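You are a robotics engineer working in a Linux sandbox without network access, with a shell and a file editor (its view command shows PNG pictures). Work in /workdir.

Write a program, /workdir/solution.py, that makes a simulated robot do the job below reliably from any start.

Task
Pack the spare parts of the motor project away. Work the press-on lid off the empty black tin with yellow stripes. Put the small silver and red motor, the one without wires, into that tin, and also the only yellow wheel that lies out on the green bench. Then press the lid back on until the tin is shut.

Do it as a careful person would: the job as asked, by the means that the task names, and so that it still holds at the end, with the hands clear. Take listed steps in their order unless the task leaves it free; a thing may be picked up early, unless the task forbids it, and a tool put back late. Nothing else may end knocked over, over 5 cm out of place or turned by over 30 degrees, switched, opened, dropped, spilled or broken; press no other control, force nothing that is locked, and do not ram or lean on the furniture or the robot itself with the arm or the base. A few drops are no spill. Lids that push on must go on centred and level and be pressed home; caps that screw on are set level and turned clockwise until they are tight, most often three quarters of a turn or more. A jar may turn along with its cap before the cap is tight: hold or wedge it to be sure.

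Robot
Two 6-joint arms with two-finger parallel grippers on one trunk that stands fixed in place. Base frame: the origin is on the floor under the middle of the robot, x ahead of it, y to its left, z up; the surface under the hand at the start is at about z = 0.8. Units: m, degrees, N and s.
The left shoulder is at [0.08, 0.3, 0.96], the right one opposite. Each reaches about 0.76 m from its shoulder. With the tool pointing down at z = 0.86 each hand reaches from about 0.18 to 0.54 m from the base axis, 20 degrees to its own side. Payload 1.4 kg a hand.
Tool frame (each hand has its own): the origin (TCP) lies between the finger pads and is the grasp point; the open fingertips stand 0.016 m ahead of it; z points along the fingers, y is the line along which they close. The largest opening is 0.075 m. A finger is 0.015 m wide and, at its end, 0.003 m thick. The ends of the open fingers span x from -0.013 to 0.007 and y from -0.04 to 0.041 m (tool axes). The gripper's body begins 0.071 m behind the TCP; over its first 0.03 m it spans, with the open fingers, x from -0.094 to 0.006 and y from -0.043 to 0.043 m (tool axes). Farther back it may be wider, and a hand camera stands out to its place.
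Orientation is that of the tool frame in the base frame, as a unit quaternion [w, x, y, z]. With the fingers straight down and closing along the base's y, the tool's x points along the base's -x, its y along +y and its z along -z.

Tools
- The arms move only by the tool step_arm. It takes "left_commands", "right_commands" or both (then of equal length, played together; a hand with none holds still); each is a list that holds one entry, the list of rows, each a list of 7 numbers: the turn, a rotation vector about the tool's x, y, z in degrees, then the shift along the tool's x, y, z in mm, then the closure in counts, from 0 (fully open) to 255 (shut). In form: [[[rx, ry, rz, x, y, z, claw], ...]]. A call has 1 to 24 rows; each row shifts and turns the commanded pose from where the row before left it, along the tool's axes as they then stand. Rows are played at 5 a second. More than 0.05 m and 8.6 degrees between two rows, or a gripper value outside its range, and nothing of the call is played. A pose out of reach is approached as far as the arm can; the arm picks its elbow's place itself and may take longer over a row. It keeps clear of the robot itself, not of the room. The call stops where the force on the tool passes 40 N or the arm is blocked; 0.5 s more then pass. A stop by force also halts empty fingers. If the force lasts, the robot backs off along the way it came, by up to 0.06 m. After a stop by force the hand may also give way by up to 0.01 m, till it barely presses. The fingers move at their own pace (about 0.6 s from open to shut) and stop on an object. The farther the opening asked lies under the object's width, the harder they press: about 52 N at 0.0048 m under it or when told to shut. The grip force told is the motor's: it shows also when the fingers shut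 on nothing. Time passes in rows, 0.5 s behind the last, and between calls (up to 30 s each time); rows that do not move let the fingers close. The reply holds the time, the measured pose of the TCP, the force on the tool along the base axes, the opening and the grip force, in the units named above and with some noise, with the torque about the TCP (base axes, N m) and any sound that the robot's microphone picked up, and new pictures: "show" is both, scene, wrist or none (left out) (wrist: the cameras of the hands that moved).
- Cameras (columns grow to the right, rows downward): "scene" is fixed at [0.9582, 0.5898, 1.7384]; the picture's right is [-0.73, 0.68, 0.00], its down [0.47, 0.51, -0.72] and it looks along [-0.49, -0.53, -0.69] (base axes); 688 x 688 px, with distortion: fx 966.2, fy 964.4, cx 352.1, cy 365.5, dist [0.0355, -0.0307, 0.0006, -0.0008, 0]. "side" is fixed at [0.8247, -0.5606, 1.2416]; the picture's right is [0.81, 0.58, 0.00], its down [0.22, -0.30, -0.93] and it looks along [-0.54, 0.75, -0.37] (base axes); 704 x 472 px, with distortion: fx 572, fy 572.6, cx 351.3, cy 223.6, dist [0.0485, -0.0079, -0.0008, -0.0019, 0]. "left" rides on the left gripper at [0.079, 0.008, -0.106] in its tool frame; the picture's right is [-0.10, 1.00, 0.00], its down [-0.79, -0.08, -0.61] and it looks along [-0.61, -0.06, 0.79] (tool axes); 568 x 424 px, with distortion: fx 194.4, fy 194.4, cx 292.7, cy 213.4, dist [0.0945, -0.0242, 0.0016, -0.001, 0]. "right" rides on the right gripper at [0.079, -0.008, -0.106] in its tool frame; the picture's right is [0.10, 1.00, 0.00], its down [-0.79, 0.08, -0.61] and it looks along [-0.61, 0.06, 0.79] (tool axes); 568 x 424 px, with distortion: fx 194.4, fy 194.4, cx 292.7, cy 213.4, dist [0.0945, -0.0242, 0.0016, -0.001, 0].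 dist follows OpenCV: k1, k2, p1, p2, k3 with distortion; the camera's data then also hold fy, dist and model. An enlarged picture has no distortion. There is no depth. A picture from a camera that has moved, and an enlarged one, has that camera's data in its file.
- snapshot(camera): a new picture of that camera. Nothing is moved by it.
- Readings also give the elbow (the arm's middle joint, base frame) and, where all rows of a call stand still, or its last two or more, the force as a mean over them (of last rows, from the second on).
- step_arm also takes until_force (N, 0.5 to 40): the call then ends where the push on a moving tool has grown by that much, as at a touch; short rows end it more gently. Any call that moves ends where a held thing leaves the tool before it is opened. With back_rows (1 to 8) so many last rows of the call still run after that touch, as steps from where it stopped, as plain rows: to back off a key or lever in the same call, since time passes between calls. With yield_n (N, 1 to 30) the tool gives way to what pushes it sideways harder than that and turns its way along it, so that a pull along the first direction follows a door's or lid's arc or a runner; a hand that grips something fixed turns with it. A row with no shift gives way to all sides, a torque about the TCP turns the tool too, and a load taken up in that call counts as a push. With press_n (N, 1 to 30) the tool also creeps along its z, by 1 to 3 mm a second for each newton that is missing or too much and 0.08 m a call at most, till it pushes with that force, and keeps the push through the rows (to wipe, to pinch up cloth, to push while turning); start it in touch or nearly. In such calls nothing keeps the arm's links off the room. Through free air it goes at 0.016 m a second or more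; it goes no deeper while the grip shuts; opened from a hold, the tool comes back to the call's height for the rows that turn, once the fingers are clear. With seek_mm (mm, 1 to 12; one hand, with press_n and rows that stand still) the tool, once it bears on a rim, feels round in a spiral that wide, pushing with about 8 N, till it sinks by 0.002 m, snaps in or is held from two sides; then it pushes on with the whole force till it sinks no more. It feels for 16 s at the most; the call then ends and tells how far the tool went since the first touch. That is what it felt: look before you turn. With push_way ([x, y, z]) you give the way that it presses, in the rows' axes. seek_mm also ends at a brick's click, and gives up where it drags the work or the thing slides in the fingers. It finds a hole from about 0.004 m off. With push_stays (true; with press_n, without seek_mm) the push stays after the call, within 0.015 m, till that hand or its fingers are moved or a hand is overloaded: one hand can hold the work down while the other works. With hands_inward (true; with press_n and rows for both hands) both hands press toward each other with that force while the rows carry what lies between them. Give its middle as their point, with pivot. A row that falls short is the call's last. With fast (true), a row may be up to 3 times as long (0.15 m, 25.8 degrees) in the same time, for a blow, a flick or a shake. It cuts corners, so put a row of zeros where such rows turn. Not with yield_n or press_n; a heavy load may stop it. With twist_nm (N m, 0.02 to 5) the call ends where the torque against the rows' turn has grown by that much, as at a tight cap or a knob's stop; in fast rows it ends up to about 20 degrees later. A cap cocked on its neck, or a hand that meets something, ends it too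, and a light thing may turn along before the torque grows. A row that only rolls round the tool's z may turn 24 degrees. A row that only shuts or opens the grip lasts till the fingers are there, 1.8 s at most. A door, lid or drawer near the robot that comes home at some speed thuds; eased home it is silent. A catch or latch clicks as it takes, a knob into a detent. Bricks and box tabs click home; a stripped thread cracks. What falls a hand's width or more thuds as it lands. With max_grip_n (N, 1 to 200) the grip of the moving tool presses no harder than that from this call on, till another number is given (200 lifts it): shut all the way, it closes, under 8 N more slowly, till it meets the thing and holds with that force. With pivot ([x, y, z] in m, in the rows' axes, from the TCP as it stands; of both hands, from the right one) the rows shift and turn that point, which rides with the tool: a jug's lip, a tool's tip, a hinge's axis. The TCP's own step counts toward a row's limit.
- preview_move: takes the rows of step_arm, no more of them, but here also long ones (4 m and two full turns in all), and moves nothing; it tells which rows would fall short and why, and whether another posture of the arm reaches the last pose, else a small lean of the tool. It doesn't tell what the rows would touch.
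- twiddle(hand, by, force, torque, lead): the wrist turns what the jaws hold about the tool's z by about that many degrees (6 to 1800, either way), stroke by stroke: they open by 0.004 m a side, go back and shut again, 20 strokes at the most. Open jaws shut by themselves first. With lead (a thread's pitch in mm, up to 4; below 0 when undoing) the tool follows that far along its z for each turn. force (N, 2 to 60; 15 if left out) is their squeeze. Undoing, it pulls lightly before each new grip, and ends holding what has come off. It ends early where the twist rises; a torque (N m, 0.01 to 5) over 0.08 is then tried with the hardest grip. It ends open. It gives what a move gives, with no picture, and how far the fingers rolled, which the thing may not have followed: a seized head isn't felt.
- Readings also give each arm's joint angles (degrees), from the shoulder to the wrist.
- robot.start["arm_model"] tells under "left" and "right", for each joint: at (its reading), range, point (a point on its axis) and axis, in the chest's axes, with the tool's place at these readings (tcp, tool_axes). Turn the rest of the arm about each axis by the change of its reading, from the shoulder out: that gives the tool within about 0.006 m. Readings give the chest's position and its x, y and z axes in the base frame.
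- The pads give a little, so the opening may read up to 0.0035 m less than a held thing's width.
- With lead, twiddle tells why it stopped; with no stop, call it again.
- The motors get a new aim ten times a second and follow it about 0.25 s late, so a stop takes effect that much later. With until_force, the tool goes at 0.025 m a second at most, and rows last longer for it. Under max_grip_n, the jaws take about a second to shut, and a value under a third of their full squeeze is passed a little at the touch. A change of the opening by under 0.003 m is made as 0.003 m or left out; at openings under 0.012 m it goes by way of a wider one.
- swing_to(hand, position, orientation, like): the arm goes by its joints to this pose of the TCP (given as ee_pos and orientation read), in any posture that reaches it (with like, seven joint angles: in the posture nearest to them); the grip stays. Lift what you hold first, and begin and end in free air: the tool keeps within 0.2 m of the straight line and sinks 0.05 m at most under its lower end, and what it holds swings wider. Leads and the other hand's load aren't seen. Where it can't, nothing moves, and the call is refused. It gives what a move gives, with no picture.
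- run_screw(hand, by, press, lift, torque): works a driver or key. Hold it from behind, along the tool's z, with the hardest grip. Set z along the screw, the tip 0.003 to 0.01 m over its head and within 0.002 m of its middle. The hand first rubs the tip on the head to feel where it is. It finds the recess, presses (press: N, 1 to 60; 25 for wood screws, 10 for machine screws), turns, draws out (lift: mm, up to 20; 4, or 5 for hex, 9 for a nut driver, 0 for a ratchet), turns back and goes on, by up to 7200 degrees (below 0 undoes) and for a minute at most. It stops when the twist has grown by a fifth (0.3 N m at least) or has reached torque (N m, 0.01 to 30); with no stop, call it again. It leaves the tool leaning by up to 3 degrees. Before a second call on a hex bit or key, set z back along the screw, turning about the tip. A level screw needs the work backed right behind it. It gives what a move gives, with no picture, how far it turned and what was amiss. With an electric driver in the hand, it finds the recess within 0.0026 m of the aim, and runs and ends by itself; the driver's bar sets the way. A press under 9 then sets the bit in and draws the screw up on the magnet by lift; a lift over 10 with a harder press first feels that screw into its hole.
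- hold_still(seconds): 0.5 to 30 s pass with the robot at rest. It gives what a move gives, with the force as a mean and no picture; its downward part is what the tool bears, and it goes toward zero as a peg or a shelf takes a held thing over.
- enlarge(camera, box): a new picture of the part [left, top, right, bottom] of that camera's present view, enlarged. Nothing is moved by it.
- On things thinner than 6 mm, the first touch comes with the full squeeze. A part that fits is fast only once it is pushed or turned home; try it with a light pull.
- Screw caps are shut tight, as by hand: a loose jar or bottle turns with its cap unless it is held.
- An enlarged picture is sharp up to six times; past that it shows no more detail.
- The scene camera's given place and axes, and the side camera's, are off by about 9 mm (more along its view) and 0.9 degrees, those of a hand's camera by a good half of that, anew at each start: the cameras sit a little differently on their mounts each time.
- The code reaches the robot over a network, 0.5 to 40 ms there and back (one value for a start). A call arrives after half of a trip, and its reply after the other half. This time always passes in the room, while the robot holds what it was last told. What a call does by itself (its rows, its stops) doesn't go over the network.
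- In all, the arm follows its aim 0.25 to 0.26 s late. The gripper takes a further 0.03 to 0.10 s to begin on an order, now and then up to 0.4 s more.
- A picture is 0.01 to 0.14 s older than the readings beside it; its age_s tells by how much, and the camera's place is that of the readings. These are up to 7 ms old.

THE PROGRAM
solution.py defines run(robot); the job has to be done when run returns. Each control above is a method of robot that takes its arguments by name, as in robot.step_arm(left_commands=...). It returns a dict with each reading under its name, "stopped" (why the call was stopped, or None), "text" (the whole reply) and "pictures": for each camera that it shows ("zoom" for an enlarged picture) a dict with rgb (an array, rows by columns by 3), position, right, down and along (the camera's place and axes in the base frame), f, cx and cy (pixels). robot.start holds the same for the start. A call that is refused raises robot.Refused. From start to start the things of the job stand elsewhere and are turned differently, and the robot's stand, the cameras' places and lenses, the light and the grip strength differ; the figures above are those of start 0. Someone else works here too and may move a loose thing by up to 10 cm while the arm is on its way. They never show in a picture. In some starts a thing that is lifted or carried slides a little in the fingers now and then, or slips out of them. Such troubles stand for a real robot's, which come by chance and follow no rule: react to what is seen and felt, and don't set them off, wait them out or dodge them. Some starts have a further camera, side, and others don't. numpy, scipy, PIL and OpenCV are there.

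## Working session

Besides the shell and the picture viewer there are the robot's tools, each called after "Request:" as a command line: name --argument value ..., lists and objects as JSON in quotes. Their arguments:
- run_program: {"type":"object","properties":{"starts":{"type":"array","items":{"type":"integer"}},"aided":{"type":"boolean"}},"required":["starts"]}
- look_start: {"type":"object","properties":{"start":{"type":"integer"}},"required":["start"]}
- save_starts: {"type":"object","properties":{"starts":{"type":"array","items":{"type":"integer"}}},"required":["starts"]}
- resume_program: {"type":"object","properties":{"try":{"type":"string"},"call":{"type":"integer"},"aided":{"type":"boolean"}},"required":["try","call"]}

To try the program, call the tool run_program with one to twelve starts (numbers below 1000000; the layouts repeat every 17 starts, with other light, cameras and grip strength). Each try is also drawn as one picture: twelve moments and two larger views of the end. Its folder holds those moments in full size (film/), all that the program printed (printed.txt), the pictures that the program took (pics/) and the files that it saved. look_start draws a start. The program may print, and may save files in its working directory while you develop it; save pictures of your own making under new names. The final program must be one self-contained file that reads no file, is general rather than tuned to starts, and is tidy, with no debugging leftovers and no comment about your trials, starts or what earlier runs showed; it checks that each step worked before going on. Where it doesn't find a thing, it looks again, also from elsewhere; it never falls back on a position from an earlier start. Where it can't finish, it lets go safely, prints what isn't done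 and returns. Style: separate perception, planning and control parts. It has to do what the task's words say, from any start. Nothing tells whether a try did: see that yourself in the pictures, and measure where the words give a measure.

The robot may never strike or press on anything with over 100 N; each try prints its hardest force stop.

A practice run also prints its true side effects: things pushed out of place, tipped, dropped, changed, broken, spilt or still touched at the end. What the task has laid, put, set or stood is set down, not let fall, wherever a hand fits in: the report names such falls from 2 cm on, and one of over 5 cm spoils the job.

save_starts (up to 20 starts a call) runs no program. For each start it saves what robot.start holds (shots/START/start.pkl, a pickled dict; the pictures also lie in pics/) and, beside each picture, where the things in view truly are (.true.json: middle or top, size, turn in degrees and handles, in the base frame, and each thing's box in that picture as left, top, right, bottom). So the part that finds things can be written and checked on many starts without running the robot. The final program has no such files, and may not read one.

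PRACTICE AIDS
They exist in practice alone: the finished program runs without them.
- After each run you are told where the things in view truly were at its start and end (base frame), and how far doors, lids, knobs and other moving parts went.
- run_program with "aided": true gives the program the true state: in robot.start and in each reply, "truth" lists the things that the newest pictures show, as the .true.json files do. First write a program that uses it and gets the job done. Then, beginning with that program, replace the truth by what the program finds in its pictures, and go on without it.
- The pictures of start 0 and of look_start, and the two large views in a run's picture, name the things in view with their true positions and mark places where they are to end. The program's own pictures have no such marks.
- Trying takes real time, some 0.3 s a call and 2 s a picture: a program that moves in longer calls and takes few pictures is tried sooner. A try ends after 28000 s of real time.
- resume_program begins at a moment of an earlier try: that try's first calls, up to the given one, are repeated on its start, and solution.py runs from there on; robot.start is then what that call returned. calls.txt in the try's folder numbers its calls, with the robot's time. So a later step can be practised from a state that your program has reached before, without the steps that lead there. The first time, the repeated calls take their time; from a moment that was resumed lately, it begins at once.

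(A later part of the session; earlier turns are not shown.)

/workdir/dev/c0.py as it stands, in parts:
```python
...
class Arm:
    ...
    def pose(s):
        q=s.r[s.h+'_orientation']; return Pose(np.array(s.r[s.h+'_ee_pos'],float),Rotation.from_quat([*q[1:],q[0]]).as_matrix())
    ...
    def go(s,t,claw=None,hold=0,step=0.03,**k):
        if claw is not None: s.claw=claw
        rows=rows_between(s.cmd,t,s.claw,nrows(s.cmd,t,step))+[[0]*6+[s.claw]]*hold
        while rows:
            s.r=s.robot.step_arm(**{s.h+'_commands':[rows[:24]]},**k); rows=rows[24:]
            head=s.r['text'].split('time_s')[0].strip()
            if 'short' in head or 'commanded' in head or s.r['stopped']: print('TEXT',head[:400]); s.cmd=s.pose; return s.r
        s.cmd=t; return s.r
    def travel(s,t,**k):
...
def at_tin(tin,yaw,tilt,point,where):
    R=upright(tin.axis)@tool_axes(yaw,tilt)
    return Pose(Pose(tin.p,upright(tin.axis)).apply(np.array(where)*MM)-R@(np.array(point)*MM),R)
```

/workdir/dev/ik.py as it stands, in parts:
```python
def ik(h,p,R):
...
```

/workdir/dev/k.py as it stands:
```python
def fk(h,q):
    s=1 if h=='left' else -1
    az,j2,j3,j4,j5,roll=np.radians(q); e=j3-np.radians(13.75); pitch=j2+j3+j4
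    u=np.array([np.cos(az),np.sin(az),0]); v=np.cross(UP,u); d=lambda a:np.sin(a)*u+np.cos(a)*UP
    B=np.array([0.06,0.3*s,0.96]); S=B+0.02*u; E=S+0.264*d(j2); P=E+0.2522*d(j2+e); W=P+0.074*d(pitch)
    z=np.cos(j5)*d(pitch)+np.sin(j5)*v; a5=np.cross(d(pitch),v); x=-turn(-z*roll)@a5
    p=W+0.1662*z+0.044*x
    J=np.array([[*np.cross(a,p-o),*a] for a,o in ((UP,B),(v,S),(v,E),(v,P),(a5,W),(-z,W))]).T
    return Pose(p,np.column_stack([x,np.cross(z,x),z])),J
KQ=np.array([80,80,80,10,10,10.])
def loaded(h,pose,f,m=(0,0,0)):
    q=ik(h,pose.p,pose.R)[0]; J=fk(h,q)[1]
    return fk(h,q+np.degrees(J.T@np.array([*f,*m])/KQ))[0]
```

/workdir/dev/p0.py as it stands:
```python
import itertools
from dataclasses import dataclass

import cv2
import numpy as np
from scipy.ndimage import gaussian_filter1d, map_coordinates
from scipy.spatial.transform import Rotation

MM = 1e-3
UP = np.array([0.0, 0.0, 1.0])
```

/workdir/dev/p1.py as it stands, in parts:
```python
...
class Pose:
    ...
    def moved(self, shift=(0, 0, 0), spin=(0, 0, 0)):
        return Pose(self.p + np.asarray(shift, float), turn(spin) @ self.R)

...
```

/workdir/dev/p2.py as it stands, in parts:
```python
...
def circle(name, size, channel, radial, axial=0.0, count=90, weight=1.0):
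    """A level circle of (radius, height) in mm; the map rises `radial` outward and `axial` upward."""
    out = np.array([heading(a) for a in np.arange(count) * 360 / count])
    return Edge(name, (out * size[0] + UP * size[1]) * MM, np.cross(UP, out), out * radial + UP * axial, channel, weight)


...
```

View /tmp/a.png

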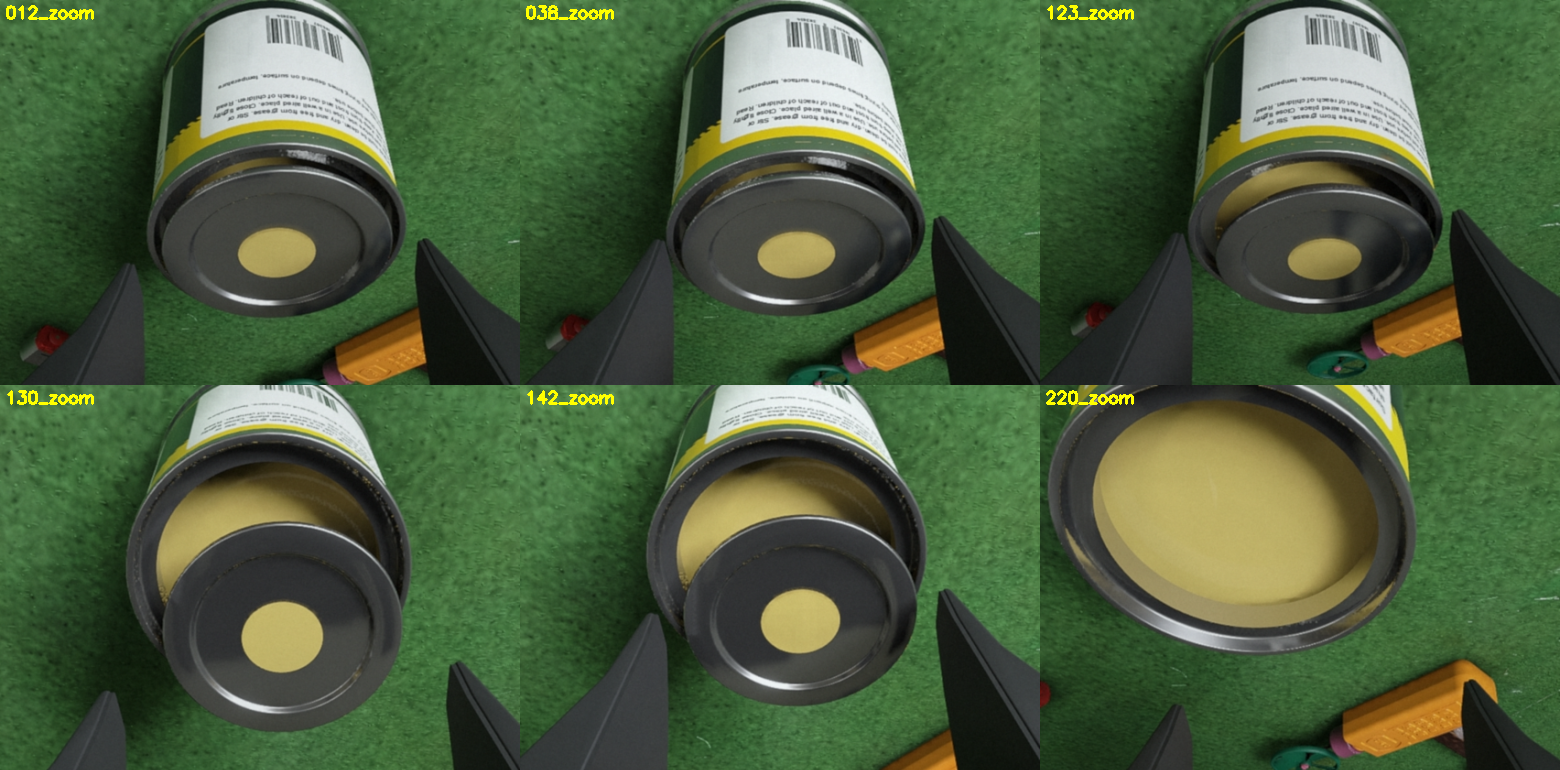

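```bash
cd /workdir; cat > dev/e12.py <<'E'
def run(robot):
    L=Arm(robot,'left'); tin=Pose(np.array([0.42,0.05,0.8]),np.eye(3))
    t=at_tin(tin,-40,20,[0,0,16],[0,0,130]); L.go(L.cmd.moved([0,0,0.05])); L.travel(t)
    q0=ik('left',t.p,t.R)[0]; amp=np.array([1.6,1.6,1.6,4,4,4]); log=[]
    seq=list(np.arange(0,1.01,0.1))+list(np.arange(0.9,-1.01,-0.1))+list(np.arange(-0.9,0.61,0.1))+[-1,0,1,0,-1,0,1,0]
    for a in seq:
        L.go(fk('left',q0+a*amp)[0]); log.append([a*amp,ik('left',L.pose.p,L.pose.R)[0]-q0,np.array(L.r['left_joint angles'])[[0,1,3,4,5,6]]])
    pickle.dump(log,open('log.pkl','wb'))
E
cat dev/p0.py dev/p1.py dev/p2.py dev/p3.py dev/ik.py dev/k.py dev/c0.py dev/e12.py > solution.py
```

```text
(no output)
```

Request:
run_program --starts '[4]'

```text
start 4: the program ran to its end; ended at 47 s after 57 calls; force stops 0; side effects: none; picture: runs/024_start4/film.png
truly, at the start (base frame, m): empty wax polish tin middle [0.389, 0.058, 0.835], turned 91.0 degrees; spare motor middle [0.415, -0.152, 0.808], turned -90.0 degrees; push-on toy wheel middle [0.403, 0.174, 0.803], turned -45.0 degrees; red spare motor shaft middle [0.415, -0.171, 0.807], turned to 0.0 degrees (shut 0.0, open 360.0); white motor lead middle [0.564, -0.252, 0.809]; lolly stick middle [0.503, 0.425, 0.801], turned -92.0 degrees; blue motor lead middle [0.583, -0.256, 0.809]; wood offcut middle [0.53, -0.44, 0.805], turned -75.0 degrees; wired motor middle [0.575, -0.223, 0.808], turned 90.0 degrees; lolly stick middle [0.525, 0.44, 0.801], turned -87.0 degrees; hot glue stick middle [0.579, 0.381, 0.803], turned -171.0 degrees; hot glue stick middle [0.596, 0.365, 0.803], turned 177.0 degrees; sawn pine block middle [0.6, -0.385, 0.81], turned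 5.0 degrees; lid middle [0.389, 0.058, 0.873], turned 91.0 degrees; hot glue stick middle [0.617, 0.37, 0.803], turned 4.0 degrees; wood offcut middle [0.515, -0.53, 0.805], turned -35.0 degrees
truly, at the end (base frame, m): empty wax polish tin middle [0.389, 0.058, 0.835], turned 91.0 degrees; spare motor middle [0.415, -0.152, 0.808], turned -90.0 degrees; push-on toy wheel middle [0.403, 0.174, 0.803], turned -45.0 degrees; lid middle [0.389, 0.058, 0.873], turned 91.0 degrees; red spare motor shaft middle [0.415, -0.171, 0.807], turned to 0.0 degrees (shut 0.0, open 360.0); white motor lead middle [0.564, -0.252, 0.809]; blue motor lead middle [0.583, -0.256, 0.809]; wood offcut middle [0.53, -0.44, 0.805], turned -75.0 degrees; wired motor middle [0.575, -0.223, 0.808], turned 90.0 degrees; toy phone bottle middle [0.568, -0.003, 0.81], turned 87.0 degrees; sawn pine block middle [0.6, -0.385, 0.81], turned 5.0 degrees; stalked bottle cap middle [0.571, -0.064, 0.81], turned 89.0 degrees; ringed propeller middle [0.569, -0.083, 0.816], turned -90.0 degrees; wood offcut middle [0.515, -0.53, 0.805], turned -35.0 degrees; red push-in terminal middle [0.657, -0.309, 0.809], turned to 0.0 degrees (shut 0.0, open 90.0); black push-in terminal middle [0.657, -0.291, 0.809], turned to 0.0 degrees (shut 0.0, open 90.0)
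truly, parts that move: red spare motor shaft turns from 0 (shut) to 360 (open) degrees: 0 at the start, 0 to 0 on the way, 0 at the end; red push-in terminal turns from 0 (shut) to 90 (open) degrees: 0 at the start, 0 to 0 on the way, 0 at the end; black push-in terminal turns from 0 (shut) to 90 (open) degrees: 0 at the start, 0 to 0 on the way, 0 at the end
```

```bash
cd /workdir; python3 - <<'E'
import pickle,glob,numpy as np,cv2
f=sorted(glob.glob('runs/*/log.pkl'))[-1]; L=np.array(pickle.load(open(f,'rb')))
img=np.full((640,1200,3),255,np.uint8)
for j in range(6):
    ox,oy=200+400*(j%3),160+320*(j//3); s=140/np.abs(L[:,0,j]).max()
    cv2.line(img,(ox-150,oy+150),(ox+150,oy-150),(200,200,200)); cv2.putText(img,'J%d +-%.1f'%(j+1,np.abs(L[:,0,j]).max()),(ox-190,oy-130),0,0.6,(0,0,0))
    P=[(int(ox+s*a),int(oy-s*b)) for a,b in zip(L[:,0,j],L[:,1,j])]
    for a,b in zip(P[:-9],P[1:-8]): cv2.line(img,a,b,(255,0,0)); cv2.circle(img,b,2,(255,0,0),-1)
    for b in P[-8:]: cv2.circle(img,b,4,(0,0,255),1)
cv2.imwrite('/tmp/a.png',img)
E
```

```text
(no output)
```

View /tmp/a.png

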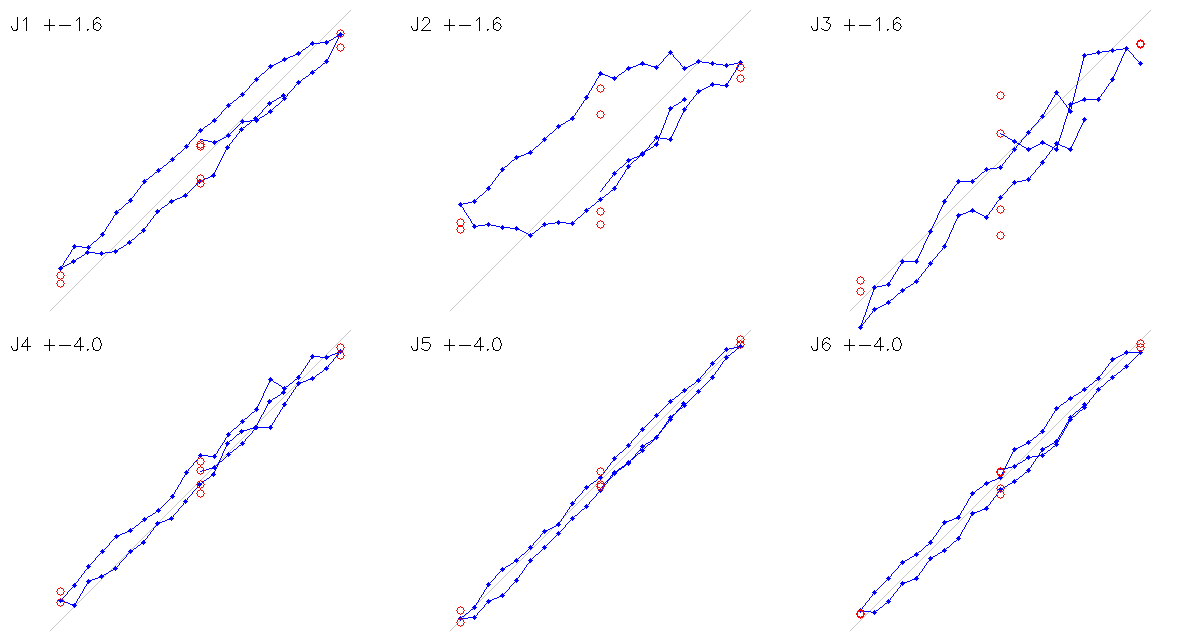

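```bash
cd /workdir; python3 - <<'E'
import pickle,cv2,json,numpy as np
ims=[]
for k,h,box in ((13,'left',(190,120,400,300)),(3,'right',(190,90,420,320))):
    d=pickle.load(open(f'/workdir/runs/007_start{k}/data.pkl','rb'))
    for s in d['shots']:
        if s['tag']=='obj' and s['h']==h:
            z=s['zoom']; ims.append(cv2.resize(z['rgb'][box[1]:box[3],box[0]:box[2],::-1],(600,int(600*(box[3]-box[1])/(box[2]-box[0]))),interpolation=cv2.INTER_CUBIC)[:510])
            print({k:(np.round(v,3) if k!='rgb' else v.shape) for k,v in z.items()})
im=cv2.imread('/workdir/shots/0/pics/000_scene.png')[400:451,190:250]; ims.append(cv2.resize(im,(600,510),interpolation=cv2.INTER_CUBIC))
cv2.imwrite('/tmp/a.png',np.hstack(ims))
d=json.load(open('shots/0/pics/000_scene.true.json')); print(list(d))
E
```

```text
{'position': array([0.346, 0.293, 0.964]), 'right': array([0.256, 0.966, 0.029]), 'down': array([ 0.573, -0.176,  0.8  ]), 'along': array([ 0.778, -0.188, -0.599]), 'f': np.float64(1080.9), 'cx': np.float64(295.9), 'cy': np.float64(478.6), 'age_s': np.float64(0.027), 'rgb': (421, 568, 3)}
{'position': array([ 0.377, -0.226,  0.971]), 'right': array([-0.963,  0.266, -0.032]), 'down': array([0.136, 0.59 , 0.796]), 'along': array([ 0.231,  0.762, -0.605]), 'f': np.float64(1082.0), 'cx': np.float64(273.8), 'cy': np.float64(484.4), 'age_s': np.float64(0.018), 'rgb': (421, 568, 3)}
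['time_s', 'things']
```

View /tmp/a.png

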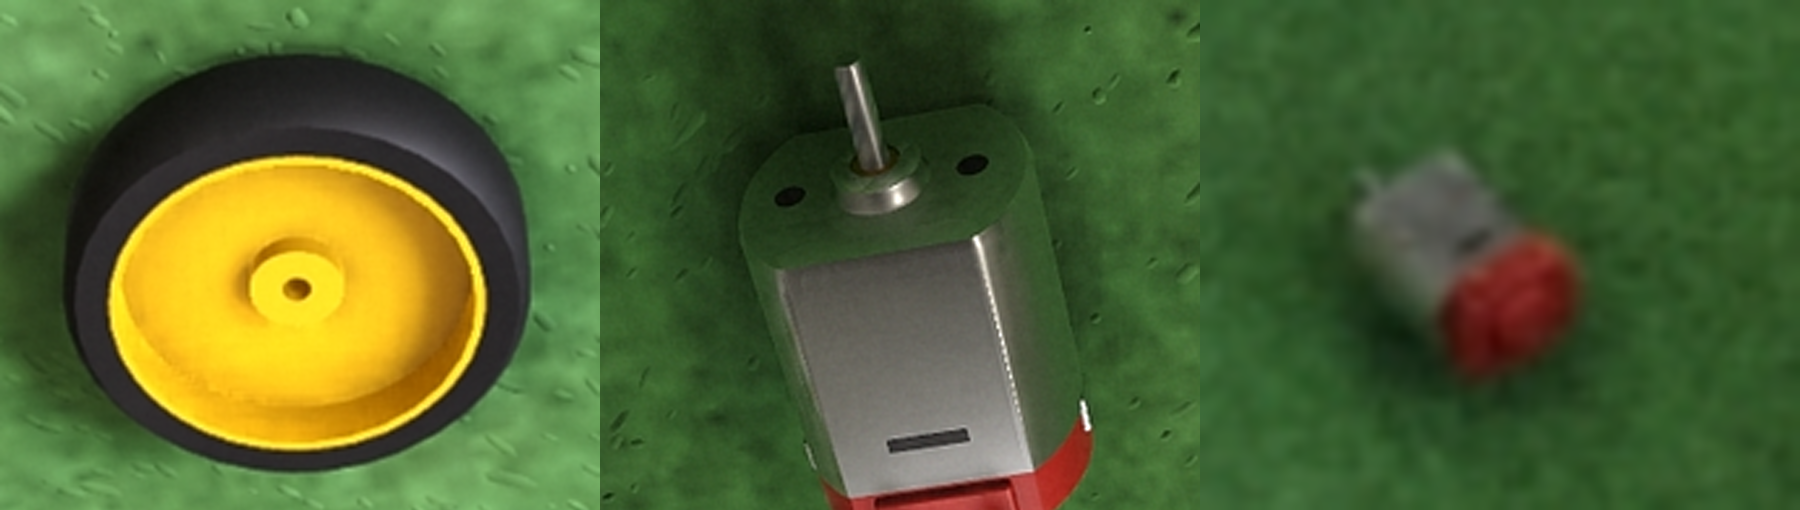

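```bash
cd /workdir; ls; ls dev; wc -l dev/*.py; cat dev/p0.py dev/p1.py dev/p2.py
```

```text
dev
pics
runs
shots
solution.py
start0
arm.py
base.py
c0.py
e1.py
e10.py
e11.py
e12.py
e2.py
e3.py
e4.py
e5.py
e6.py
e7.py
e8.py
e9.py
geo.py
ik.py
k.py
mont.py
p0.py
p1.py
p2.py
p3.py
s2.py
s3.py
t_fing.py
t_fing2.py
t_tin.py
vis.py
   21 dev/arm.py
   40 dev/base.py
   80 dev/c0.py
   21 dev/e1.py
   12 dev/e10.py
   27 dev/e11.py
    8 dev/e12.py
   13 dev/e2.py
   11 dev/e3.py
   17 dev/e4.py
   30 dev/e5.py
   16 dev/e6.py
   29 dev/e7.py
   17 dev/e8.py
   21 dev/e9.py
   31 dev/geo.py
   15 dev/ik.py
   13 dev/k.py
   18 dev/mont.py
   10 dev/p0.py
   53 dev/p1.py
  234 dev/p2.py
   35 dev/p3.py
   30 dev/s2.py
   24 dev/s3.py
   30 dev/t_fing.py
   14 dev/t_fing2.py
   50 dev/t_tin.py
    8 dev/vis.py
  928 total
import itertools
from dataclasses import dataclass

import cv2
import numpy as np
from scipy.ndimage import gaussian_filter1d, map_coordinates
from scipy.spatial.transform import Rotation

MM = 1e-3
UP = np.array([0.0, 0.0, 1.0])


def unit(v):
    v = np.asarray(v, float)
    return v / np.linalg.norm(v, axis=-1, keepdims=True)


def turn(vector):
    return Rotation.from_rotvec(vector).as_matrix()


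def turn_vector(matrix):
    return Rotation.from_matrix(matrix).as_rotvec()


def upright(axis):
    """The smallest rotation that takes the vertical to `axis`."""
    cross = np.cross(UP, unit(axis))
    sine = np.linalg.norm(cross)
    return np.eye(3) if sine < 1e-9 else turn(cross / sine * np.arctan2(sine, unit(axis)[2]))


def heading(yaw):
    return np.array([np.cos(np.radians(yaw)), np.sin(np.radians(yaw)), 0.0])


@dataclass
class Pose:
    p: np.ndarray
    R: np.ndarray

    def __matmul__(self, other):
        return Pose(self.p + self.R @ other.p, self.R @ other.R)

    def inverse(self):
        return Pose(-self.R.T @ self.p, self.R.T)

    def apply(self, points):
        return np.asarray(points, float) @ self.R.T + self.p

    def moved(self, shift=(0, 0, 0), spin=(0, 0, 0)):
        return Pose(self.p + np.asarray(shift, float), turn(spin) @ self.R)

    @property
    def axis(self):
        return self.R[:, 2]

    @property
    def lean(self):
        return np.degrees(np.arccos(np.clip(self.R[2, 2], -1, 1)))


IDENTITY = Pose(np.zeros(3), np.eye(3))


class View:
    """One picture with its camera. `mount` corrects the camera's given pose."""

    def __init__(self, picture, mount=IDENTITY):
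        axes = np.column_stack([picture["right"], picture["down"], picture["along"]])
        self.pose = Pose(np.array(picture["position"], float), Rotation.from_matrix(axes).as_matrix()) @ mount
        self.focal = np.array([picture["f"], picture.get("fy", picture["f"])])
        self.centre = np.array([picture["cx"], picture["cy"]])
        self.dist = np.asarray(picture.get("dist", np.zeros(5)), float)
        self.rgb = picture["rgb"]
        self.size = np.array(self.rgb.shape[1::-1])
        self.hidden = np.zeros(self.rgb.shape[:2], np.uint8)
        red, green, blue = cv2.split(cv2.GaussianBlur(self.rgb.astype(np.float32), (0, 0), 0.8))
        total = red + green + blue + 45
        self.maps = {
            "bench": np.clip((green - np.maximum(red, blue)) / total, 0, 0.2) / 0.2,
            "yellow": (red - blue) / 100,
            "light": total / 500,
        }

    def depth(self, points):
        return (np.asarray(points, float) - self.pose.p) @ self.pose.axis

    def project(self, points):
        local = (np.asarray(points, float) - self.pose.p) @ self.pose.R
        depth = np.maximum(local[..., 2], 1e-3)
        x, y = local[..., 0] / depth, local[..., 1] / depth
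        k1, k2, p1, p2, _ = self.dist
        r2 = np.minimum(x * x + y * y, 4.0)
        k = 1 + k1 * r2 + k2 * r2 * r2
        bent = [x * k + 2 * p1 * x * y + p2 * (r2 + 2 * x * x), y * k + p1 * (r2 + 2 * y * y) + 2 * p2 * x * y]
        return np.stack(bent, -1) * self.focal + self.centre

    def ray(self, pixels):
        """Directions in the base frame, scaled to unit depth."""
        flat = (np.asarray(pixels, float).reshape(-1, 1, 2) - self.centre) / self.focal
        xy = cv2.undistortPoints(flat, np.eye(3), self.dist).reshape(np.shape(pixels))
        return np.concatenate([xy, np.ones_like(xy[..., :1])], -1) @ self.pose.R.T

    def on_plane(self, pixels, point, normal=UP):
        rays = self.ray(pixels)
        return self.pose.p + rays * ((point - self.pose.p) @ normal / (rays @ normal))[..., None]

    def scale(self, point):
        """Pixels per metre at a point."""
        return self.focal[0] / self.depth(point)

    def shows(self, pixels, margin=2):
        inside = np.all((pixels > margin) & (pixels < self.size - 1 - margin), -1)
        column, row = np.moveaxis(np.clip(pixels, 0, self.size - 1).astype(int), -1, 0)
        return inside & (self.hidden[row, column] == 0)

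    def sample(self, name, pixels):
        return map_coordinates(self.maps[name], [pixels[..., 1], pixels[..., 0]], order=1, mode="nearest")

    def hide(self, solids, margin=0.0):
        """Leave out the pixels that these convex solids may cover."""
        for corners in solids:
            corners = corners[self.depth(corners) > 0.01]
            if len(corners) > 2:
                hull = cv2.convexHull(np.clip(self.project(corners), -2e4, 2e4).astype(np.int32))
                cv2.fillConvexPoly(self.hidden, hull, 1)
                width = min(2 * margin * self.scale(corners.mean(0)), 200)
                cv2.polylines(self.hidden, [hull], True, 1, max(1, int(width)))


@dataclass
class Edge:
    """A model edge: points, their tangents, and the way in which the named map rises (or falls) across it."""
    name: str
    points: np.ndarray
    tangents: np.ndarray
    rising: np.ndarray
    channel: str
    weight: float = 1.0


@dataclass
class Fit:
    pose: Pose
    support: dict

    def share(self, *names):
        """The share of these edges' points that were found where the model has them."""
        found = np.concatenate([self.support.get(name, np.zeros(0)) for name in names])
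        return found.mean() if len(found) >= 8 else 0.0


def find_edge(view, pose, edge, reach):
    """Search across a model edge; gives its points, their image normals, where they were found, and how clearly."""
    points = pose.apply(edge.points)
    pixels = view.project(points)
    along = unit(view.project(pose.apply(edge.points + edge.tangents * 1e-4)) - pixels + 1e-12)
    normals = along[:, ::-1] * [1, -1]
    side = np.sum(normals * (view.project(pose.apply(edge.points + edge.rising * 1e-4)) - pixels), 1)
    normals *= np.where(side < 0, -1, 1)[:, None]
    keep = view.shows(pixels)
    pixels, normals, along = pixels[keep], normals[keep], along[keep]
    steps = np.arange(-int(reach) - 4, int(reach) + 4.1, 0.5)
    line = pixels[:, None] + steps[None, :, None] * normals[:, None]
    profile = np.mean([view.sample(edge.channel, line + k * along[:, None]) for k in (-1.5, 0, 1.5)], 0)
    slope = gaussian_filter1d(profile, 2.0, axis=1, order=1, mode="nearest") * 2
    score = slope * view.shows(line) * np.exp(-0.5 * (steps / (reach + 1)) ** 2) * (np.abs(steps) <= reach)
    rows, best = np.arange(len(pixels)), np.clip(score.argmax(1), 1, len(steps) - 2)
    before, peak, after = (slope[rows, best + k] for k in (-1, 0, 1))
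    fine = np.clip(0.5 * (before - after) / np.minimum(before - 2 * peak + after, -1e-9), -1, 1)
    found = pixels + (steps[best] + 0.5 * fine)[:, None] * normals
    clarity = np.clip(peak / 0.05 - 0.3, 0, 1) * (score[rows, best] > 0)
    return edge.points[keep], normals, found, clarity


def fit_model(view, model, guess, slack, reaches=(14, 8, 4, 2.5)):
    """Fit a rigid edge model. `slack` is how far the pose may leave the guess: three shifts and three turns."""
    state, nudges, support = np.zeros(6), np.eye(6) * 1e-5, {}
    for reach in reaches:
        pose = guess.moved(state[:3], state[3:])
        edges = [e for e in model(pose.inverse().apply(view.pose.p)) if len(e.points)]
        matches = [find_edge(view, pose, e, reach) for e in edges]
        if sum(len(m[0]) for m in matches) < 12:
            return Fit(pose, {})
        points, normals, found, clarity = (np.concatenate(part) for part in zip(*matches))
        trust = clarity * np.concatenate([np.full(len(m[0]), e.weight) for e, m in zip(edges, matches)])

        def misfit(x):
            return np.sum((view.project(guess.moved(x[:3], x[3:]).apply(points)) - found) * normals, 1)

        for spread in np.geomspace(reach, max(reach / 4, 0.6), 5):
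            error = misfit(state)
            jacobian = np.column_stack([(misfit(state + d) - error) / 1e-5 for d in nudges])
            weights = trust / (1 + (error / spread) ** 2) ** 2 / (spread + 1) ** 2
            prior = 1 / np.square(slack)
            normal_matrix = jacobian.T @ (jacobian * weights[:, None]) + np.diag(prior)
            state -= np.linalg.solve(normal_matrix, jacobian.T @ (weights * error) + prior * state)
        good = (np.abs(misfit(state)) < 1.3) & (clarity > 0.2)
        parts = np.split(good, np.cumsum([len(m[0]) for m in matches])[:-1])
        support = {e.name: part for e, part in zip(edges, parts)}
    return Fit(guess.moved(state[:3], state[3:]), support)


def circle(name, size, channel, radial, axial=0.0, count=90, weight=1.0):
    """A level circle of (radius, height) in mm; the map rises `radial` outward and `axial` upward."""
    out = np.array([heading(a) for a in np.arange(count) * 360 / count])
    return Edge(name, (out * size[0] + UP * size[1]) * MM, np.cross(UP, out), out * radial + UP * axial, channel, weight)


def in_sight(edge, eye, cylinders):
    """The part of an edge that no upright cylinder (radius, bottom, top in mm) hides from the eye."""
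    keep = np.ones(len(edge.points), bool)
    way = eye - edge.points
    for radius, bottom, top in np.array(cylinders) * MM:
        ends = np.sort((np.array([bottom, top]) - edge.points[:, 2:]) / (way[:, 2:] + 1e-12), 1)
        low, high = np.clip(ends, 0, 1).T
        nearest = -np.sum(edge.points[:, :2] * way[:, :2], 1) / np.sum(way[:, :2] ** 2, 1)
        passing = edge.points[:, :2] + np.clip(nearest, low, high)[:, None] * way[:, :2]
        keep &= (high <= low) | (np.linalg.norm(passing, axis=1) > radius)
    return Edge(edge.name, edge.points[keep], edge.tangents[keep], edge.rising[keep], edge.channel, edge.weight)


def flanks(eye, radius, heights):
    """The two straight outlines of an upright cylinder."""
    distance = np.hypot(*eye[:2]) / MM
    spread = np.degrees(np.arccos(min(radius / distance, 1.0)))
    towards = np.degrees(np.arctan2(eye[1], eye[0]))
    out = np.array([heading(towards + s * spread) for s in (-1, 1) for _ in heights])
    points = (out * radius + np.outer(np.tile(heights, 2), UP)) * MM
    return Edge("flank", points, np.tile(UP, (len(out), 1)), out, "bench", 0.5)


SHAPE = dict(dot=[10.86, 73.32], lid=[31.7, 74.5], rim=[36.2, 70.3], band=[35.55, 65.1], foot=[36.33, 5.0], flank=[35.6, 0])


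def tin_model(with_lid):
    def model(eye):
        S = SHAPE
        body, lid = (35.0, 0, 69.5), (32.5, 71.5, 75.0)
        collar = (37.5, 67.0, 71.0)
        edges = [
            in_sight(circle("rim", S["rim"], "bench", 1, count=120), eye, [lid] if with_lid else [(0, 0, 0)]),
            in_sight(circle("band", S["band"], "yellow", 0, -1), eye, [body, (36.9, 67.0, 71.0)]),
            in_sight(circle("foot", S["foot"], "bench", 1, weight=0.5), eye, [(35.6, 4, 69), collar]),
            in_sight(flanks(eye, S["flank"][0], np.arange(10, 60, 2.0)), eye, [collar]),
        ]
        if with_lid:
            edge = circle("lid", S["lid"], "bench", 1)
            beyond = eye + (edge.points - eye) * ((0.070 - eye[2]) / (edge.points[:, 2:] - eye[2]))
            clear = np.linalg.norm(beyond[:, :2], axis=1) > 0.0372
            edges += [circle("dot", S["dot"], "yellow", -1, count=60, weight=2.0),
                      Edge("lid", edge.points[clear], edge.tangents[clear], edge.rising[clear], "bench")]
        return edges
    return model


FINGER = dict(thick=2.67, slope=0.18, apex=15.6)


def finger_model(width):
    def model(_eye):
        back = np.arange(2.0, 20.0, 0.75)
        F = FINGER
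        edges = []
        for name, side in (("minus", -1), ("plus", 1)):
            outer = np.column_stack([np.full(len(back), 6.0), side * (width / MM / 2 + F["thick"] + F["slope"] * back), 16 - back])
            edges.append(Edge(name, outer * MM, np.tile([0, side * F["slope"], -1.0], (len(back), 1)),
                              np.tile([0, side, 0.0], (len(back), 1)), "bench"))
            apex = np.array([[6.0, side * (width / MM / 2 + y), F["apex"]] for y in np.linspace(1.3, 1.9, 8)])
            edges.append(Edge(name + " tip", apex * MM, np.tile([0, 1.0, 0], (8, 1)), np.tile(UP, (8, 1)), "bench"))
        return edges
    return model


def find_fingertips(view, tool, width):
    """The tool's true pose as this hand's camera sees it, or None."""
    model, scale = finger_model(width), view.scale(tool.p)
    grid = np.stack(np.meshgrid(*[np.arange(-45, 46)] * 2), -1).reshape(-1, 2)
    rays = []
    for side in (-1, 1):
        y = side * (width / MM / 2 + np.array([1.6, 2.0, 2.4, 2.8, 3.5, 1.6, 3.8, 4.4, 5.0, 6.2, -1.0]))
        z = [14.8, 13.0, 10.0, 6.0, 0.0, 17.2, 15.0, 11.0, 7.0, 0.0, 16.5]
        probes = view.project(tool.apply(np.column_stack([np.full(11, 6.0), y, z]) * MM))
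        bench = np.minimum(view.sample("bench", probes[None] + grid[:, None]), 0.6)
        best = np.argmax(bench @ [-2, -1, -1, -1, -1, 2, 1, 1, 1, 0.5, 0.5])
        rays.append(unit(view.ray(probes[0] + grid[best])))
    normal = unit(np.cross(*rays))
    across = unit(tool.R[:, 1] - normal * (normal @ tool.R[:, 1]))
    axes = turn(np.cross(tool.R[:, 1], across)) @ tool.R
    feet = [ray / np.linalg.norm(ray - across * (ray @ across)) for ray in rays]
    distance = (width + 3.2 * MM) / max((feet[1] - feet[0]) @ across, 1e-3)
    middle = view.pose.p + distance * (feet[0] + feet[1]) / 2
    guess = Pose(middle - axes @ np.array([6.0, 0, 14.8]) * MM, axes)
    fit = fit_model(view, model, guess, [0.01] * 3 + [0.005] * 3, (7, 4, 2.5))
    trusted = all(fit.share(name) > 0.6 for name in ("minus", "plus", "minus tip", "plus tip"))
    return fit if trusted and np.linalg.norm(fit.pose.p - tool.p) < 0.02 else None
```

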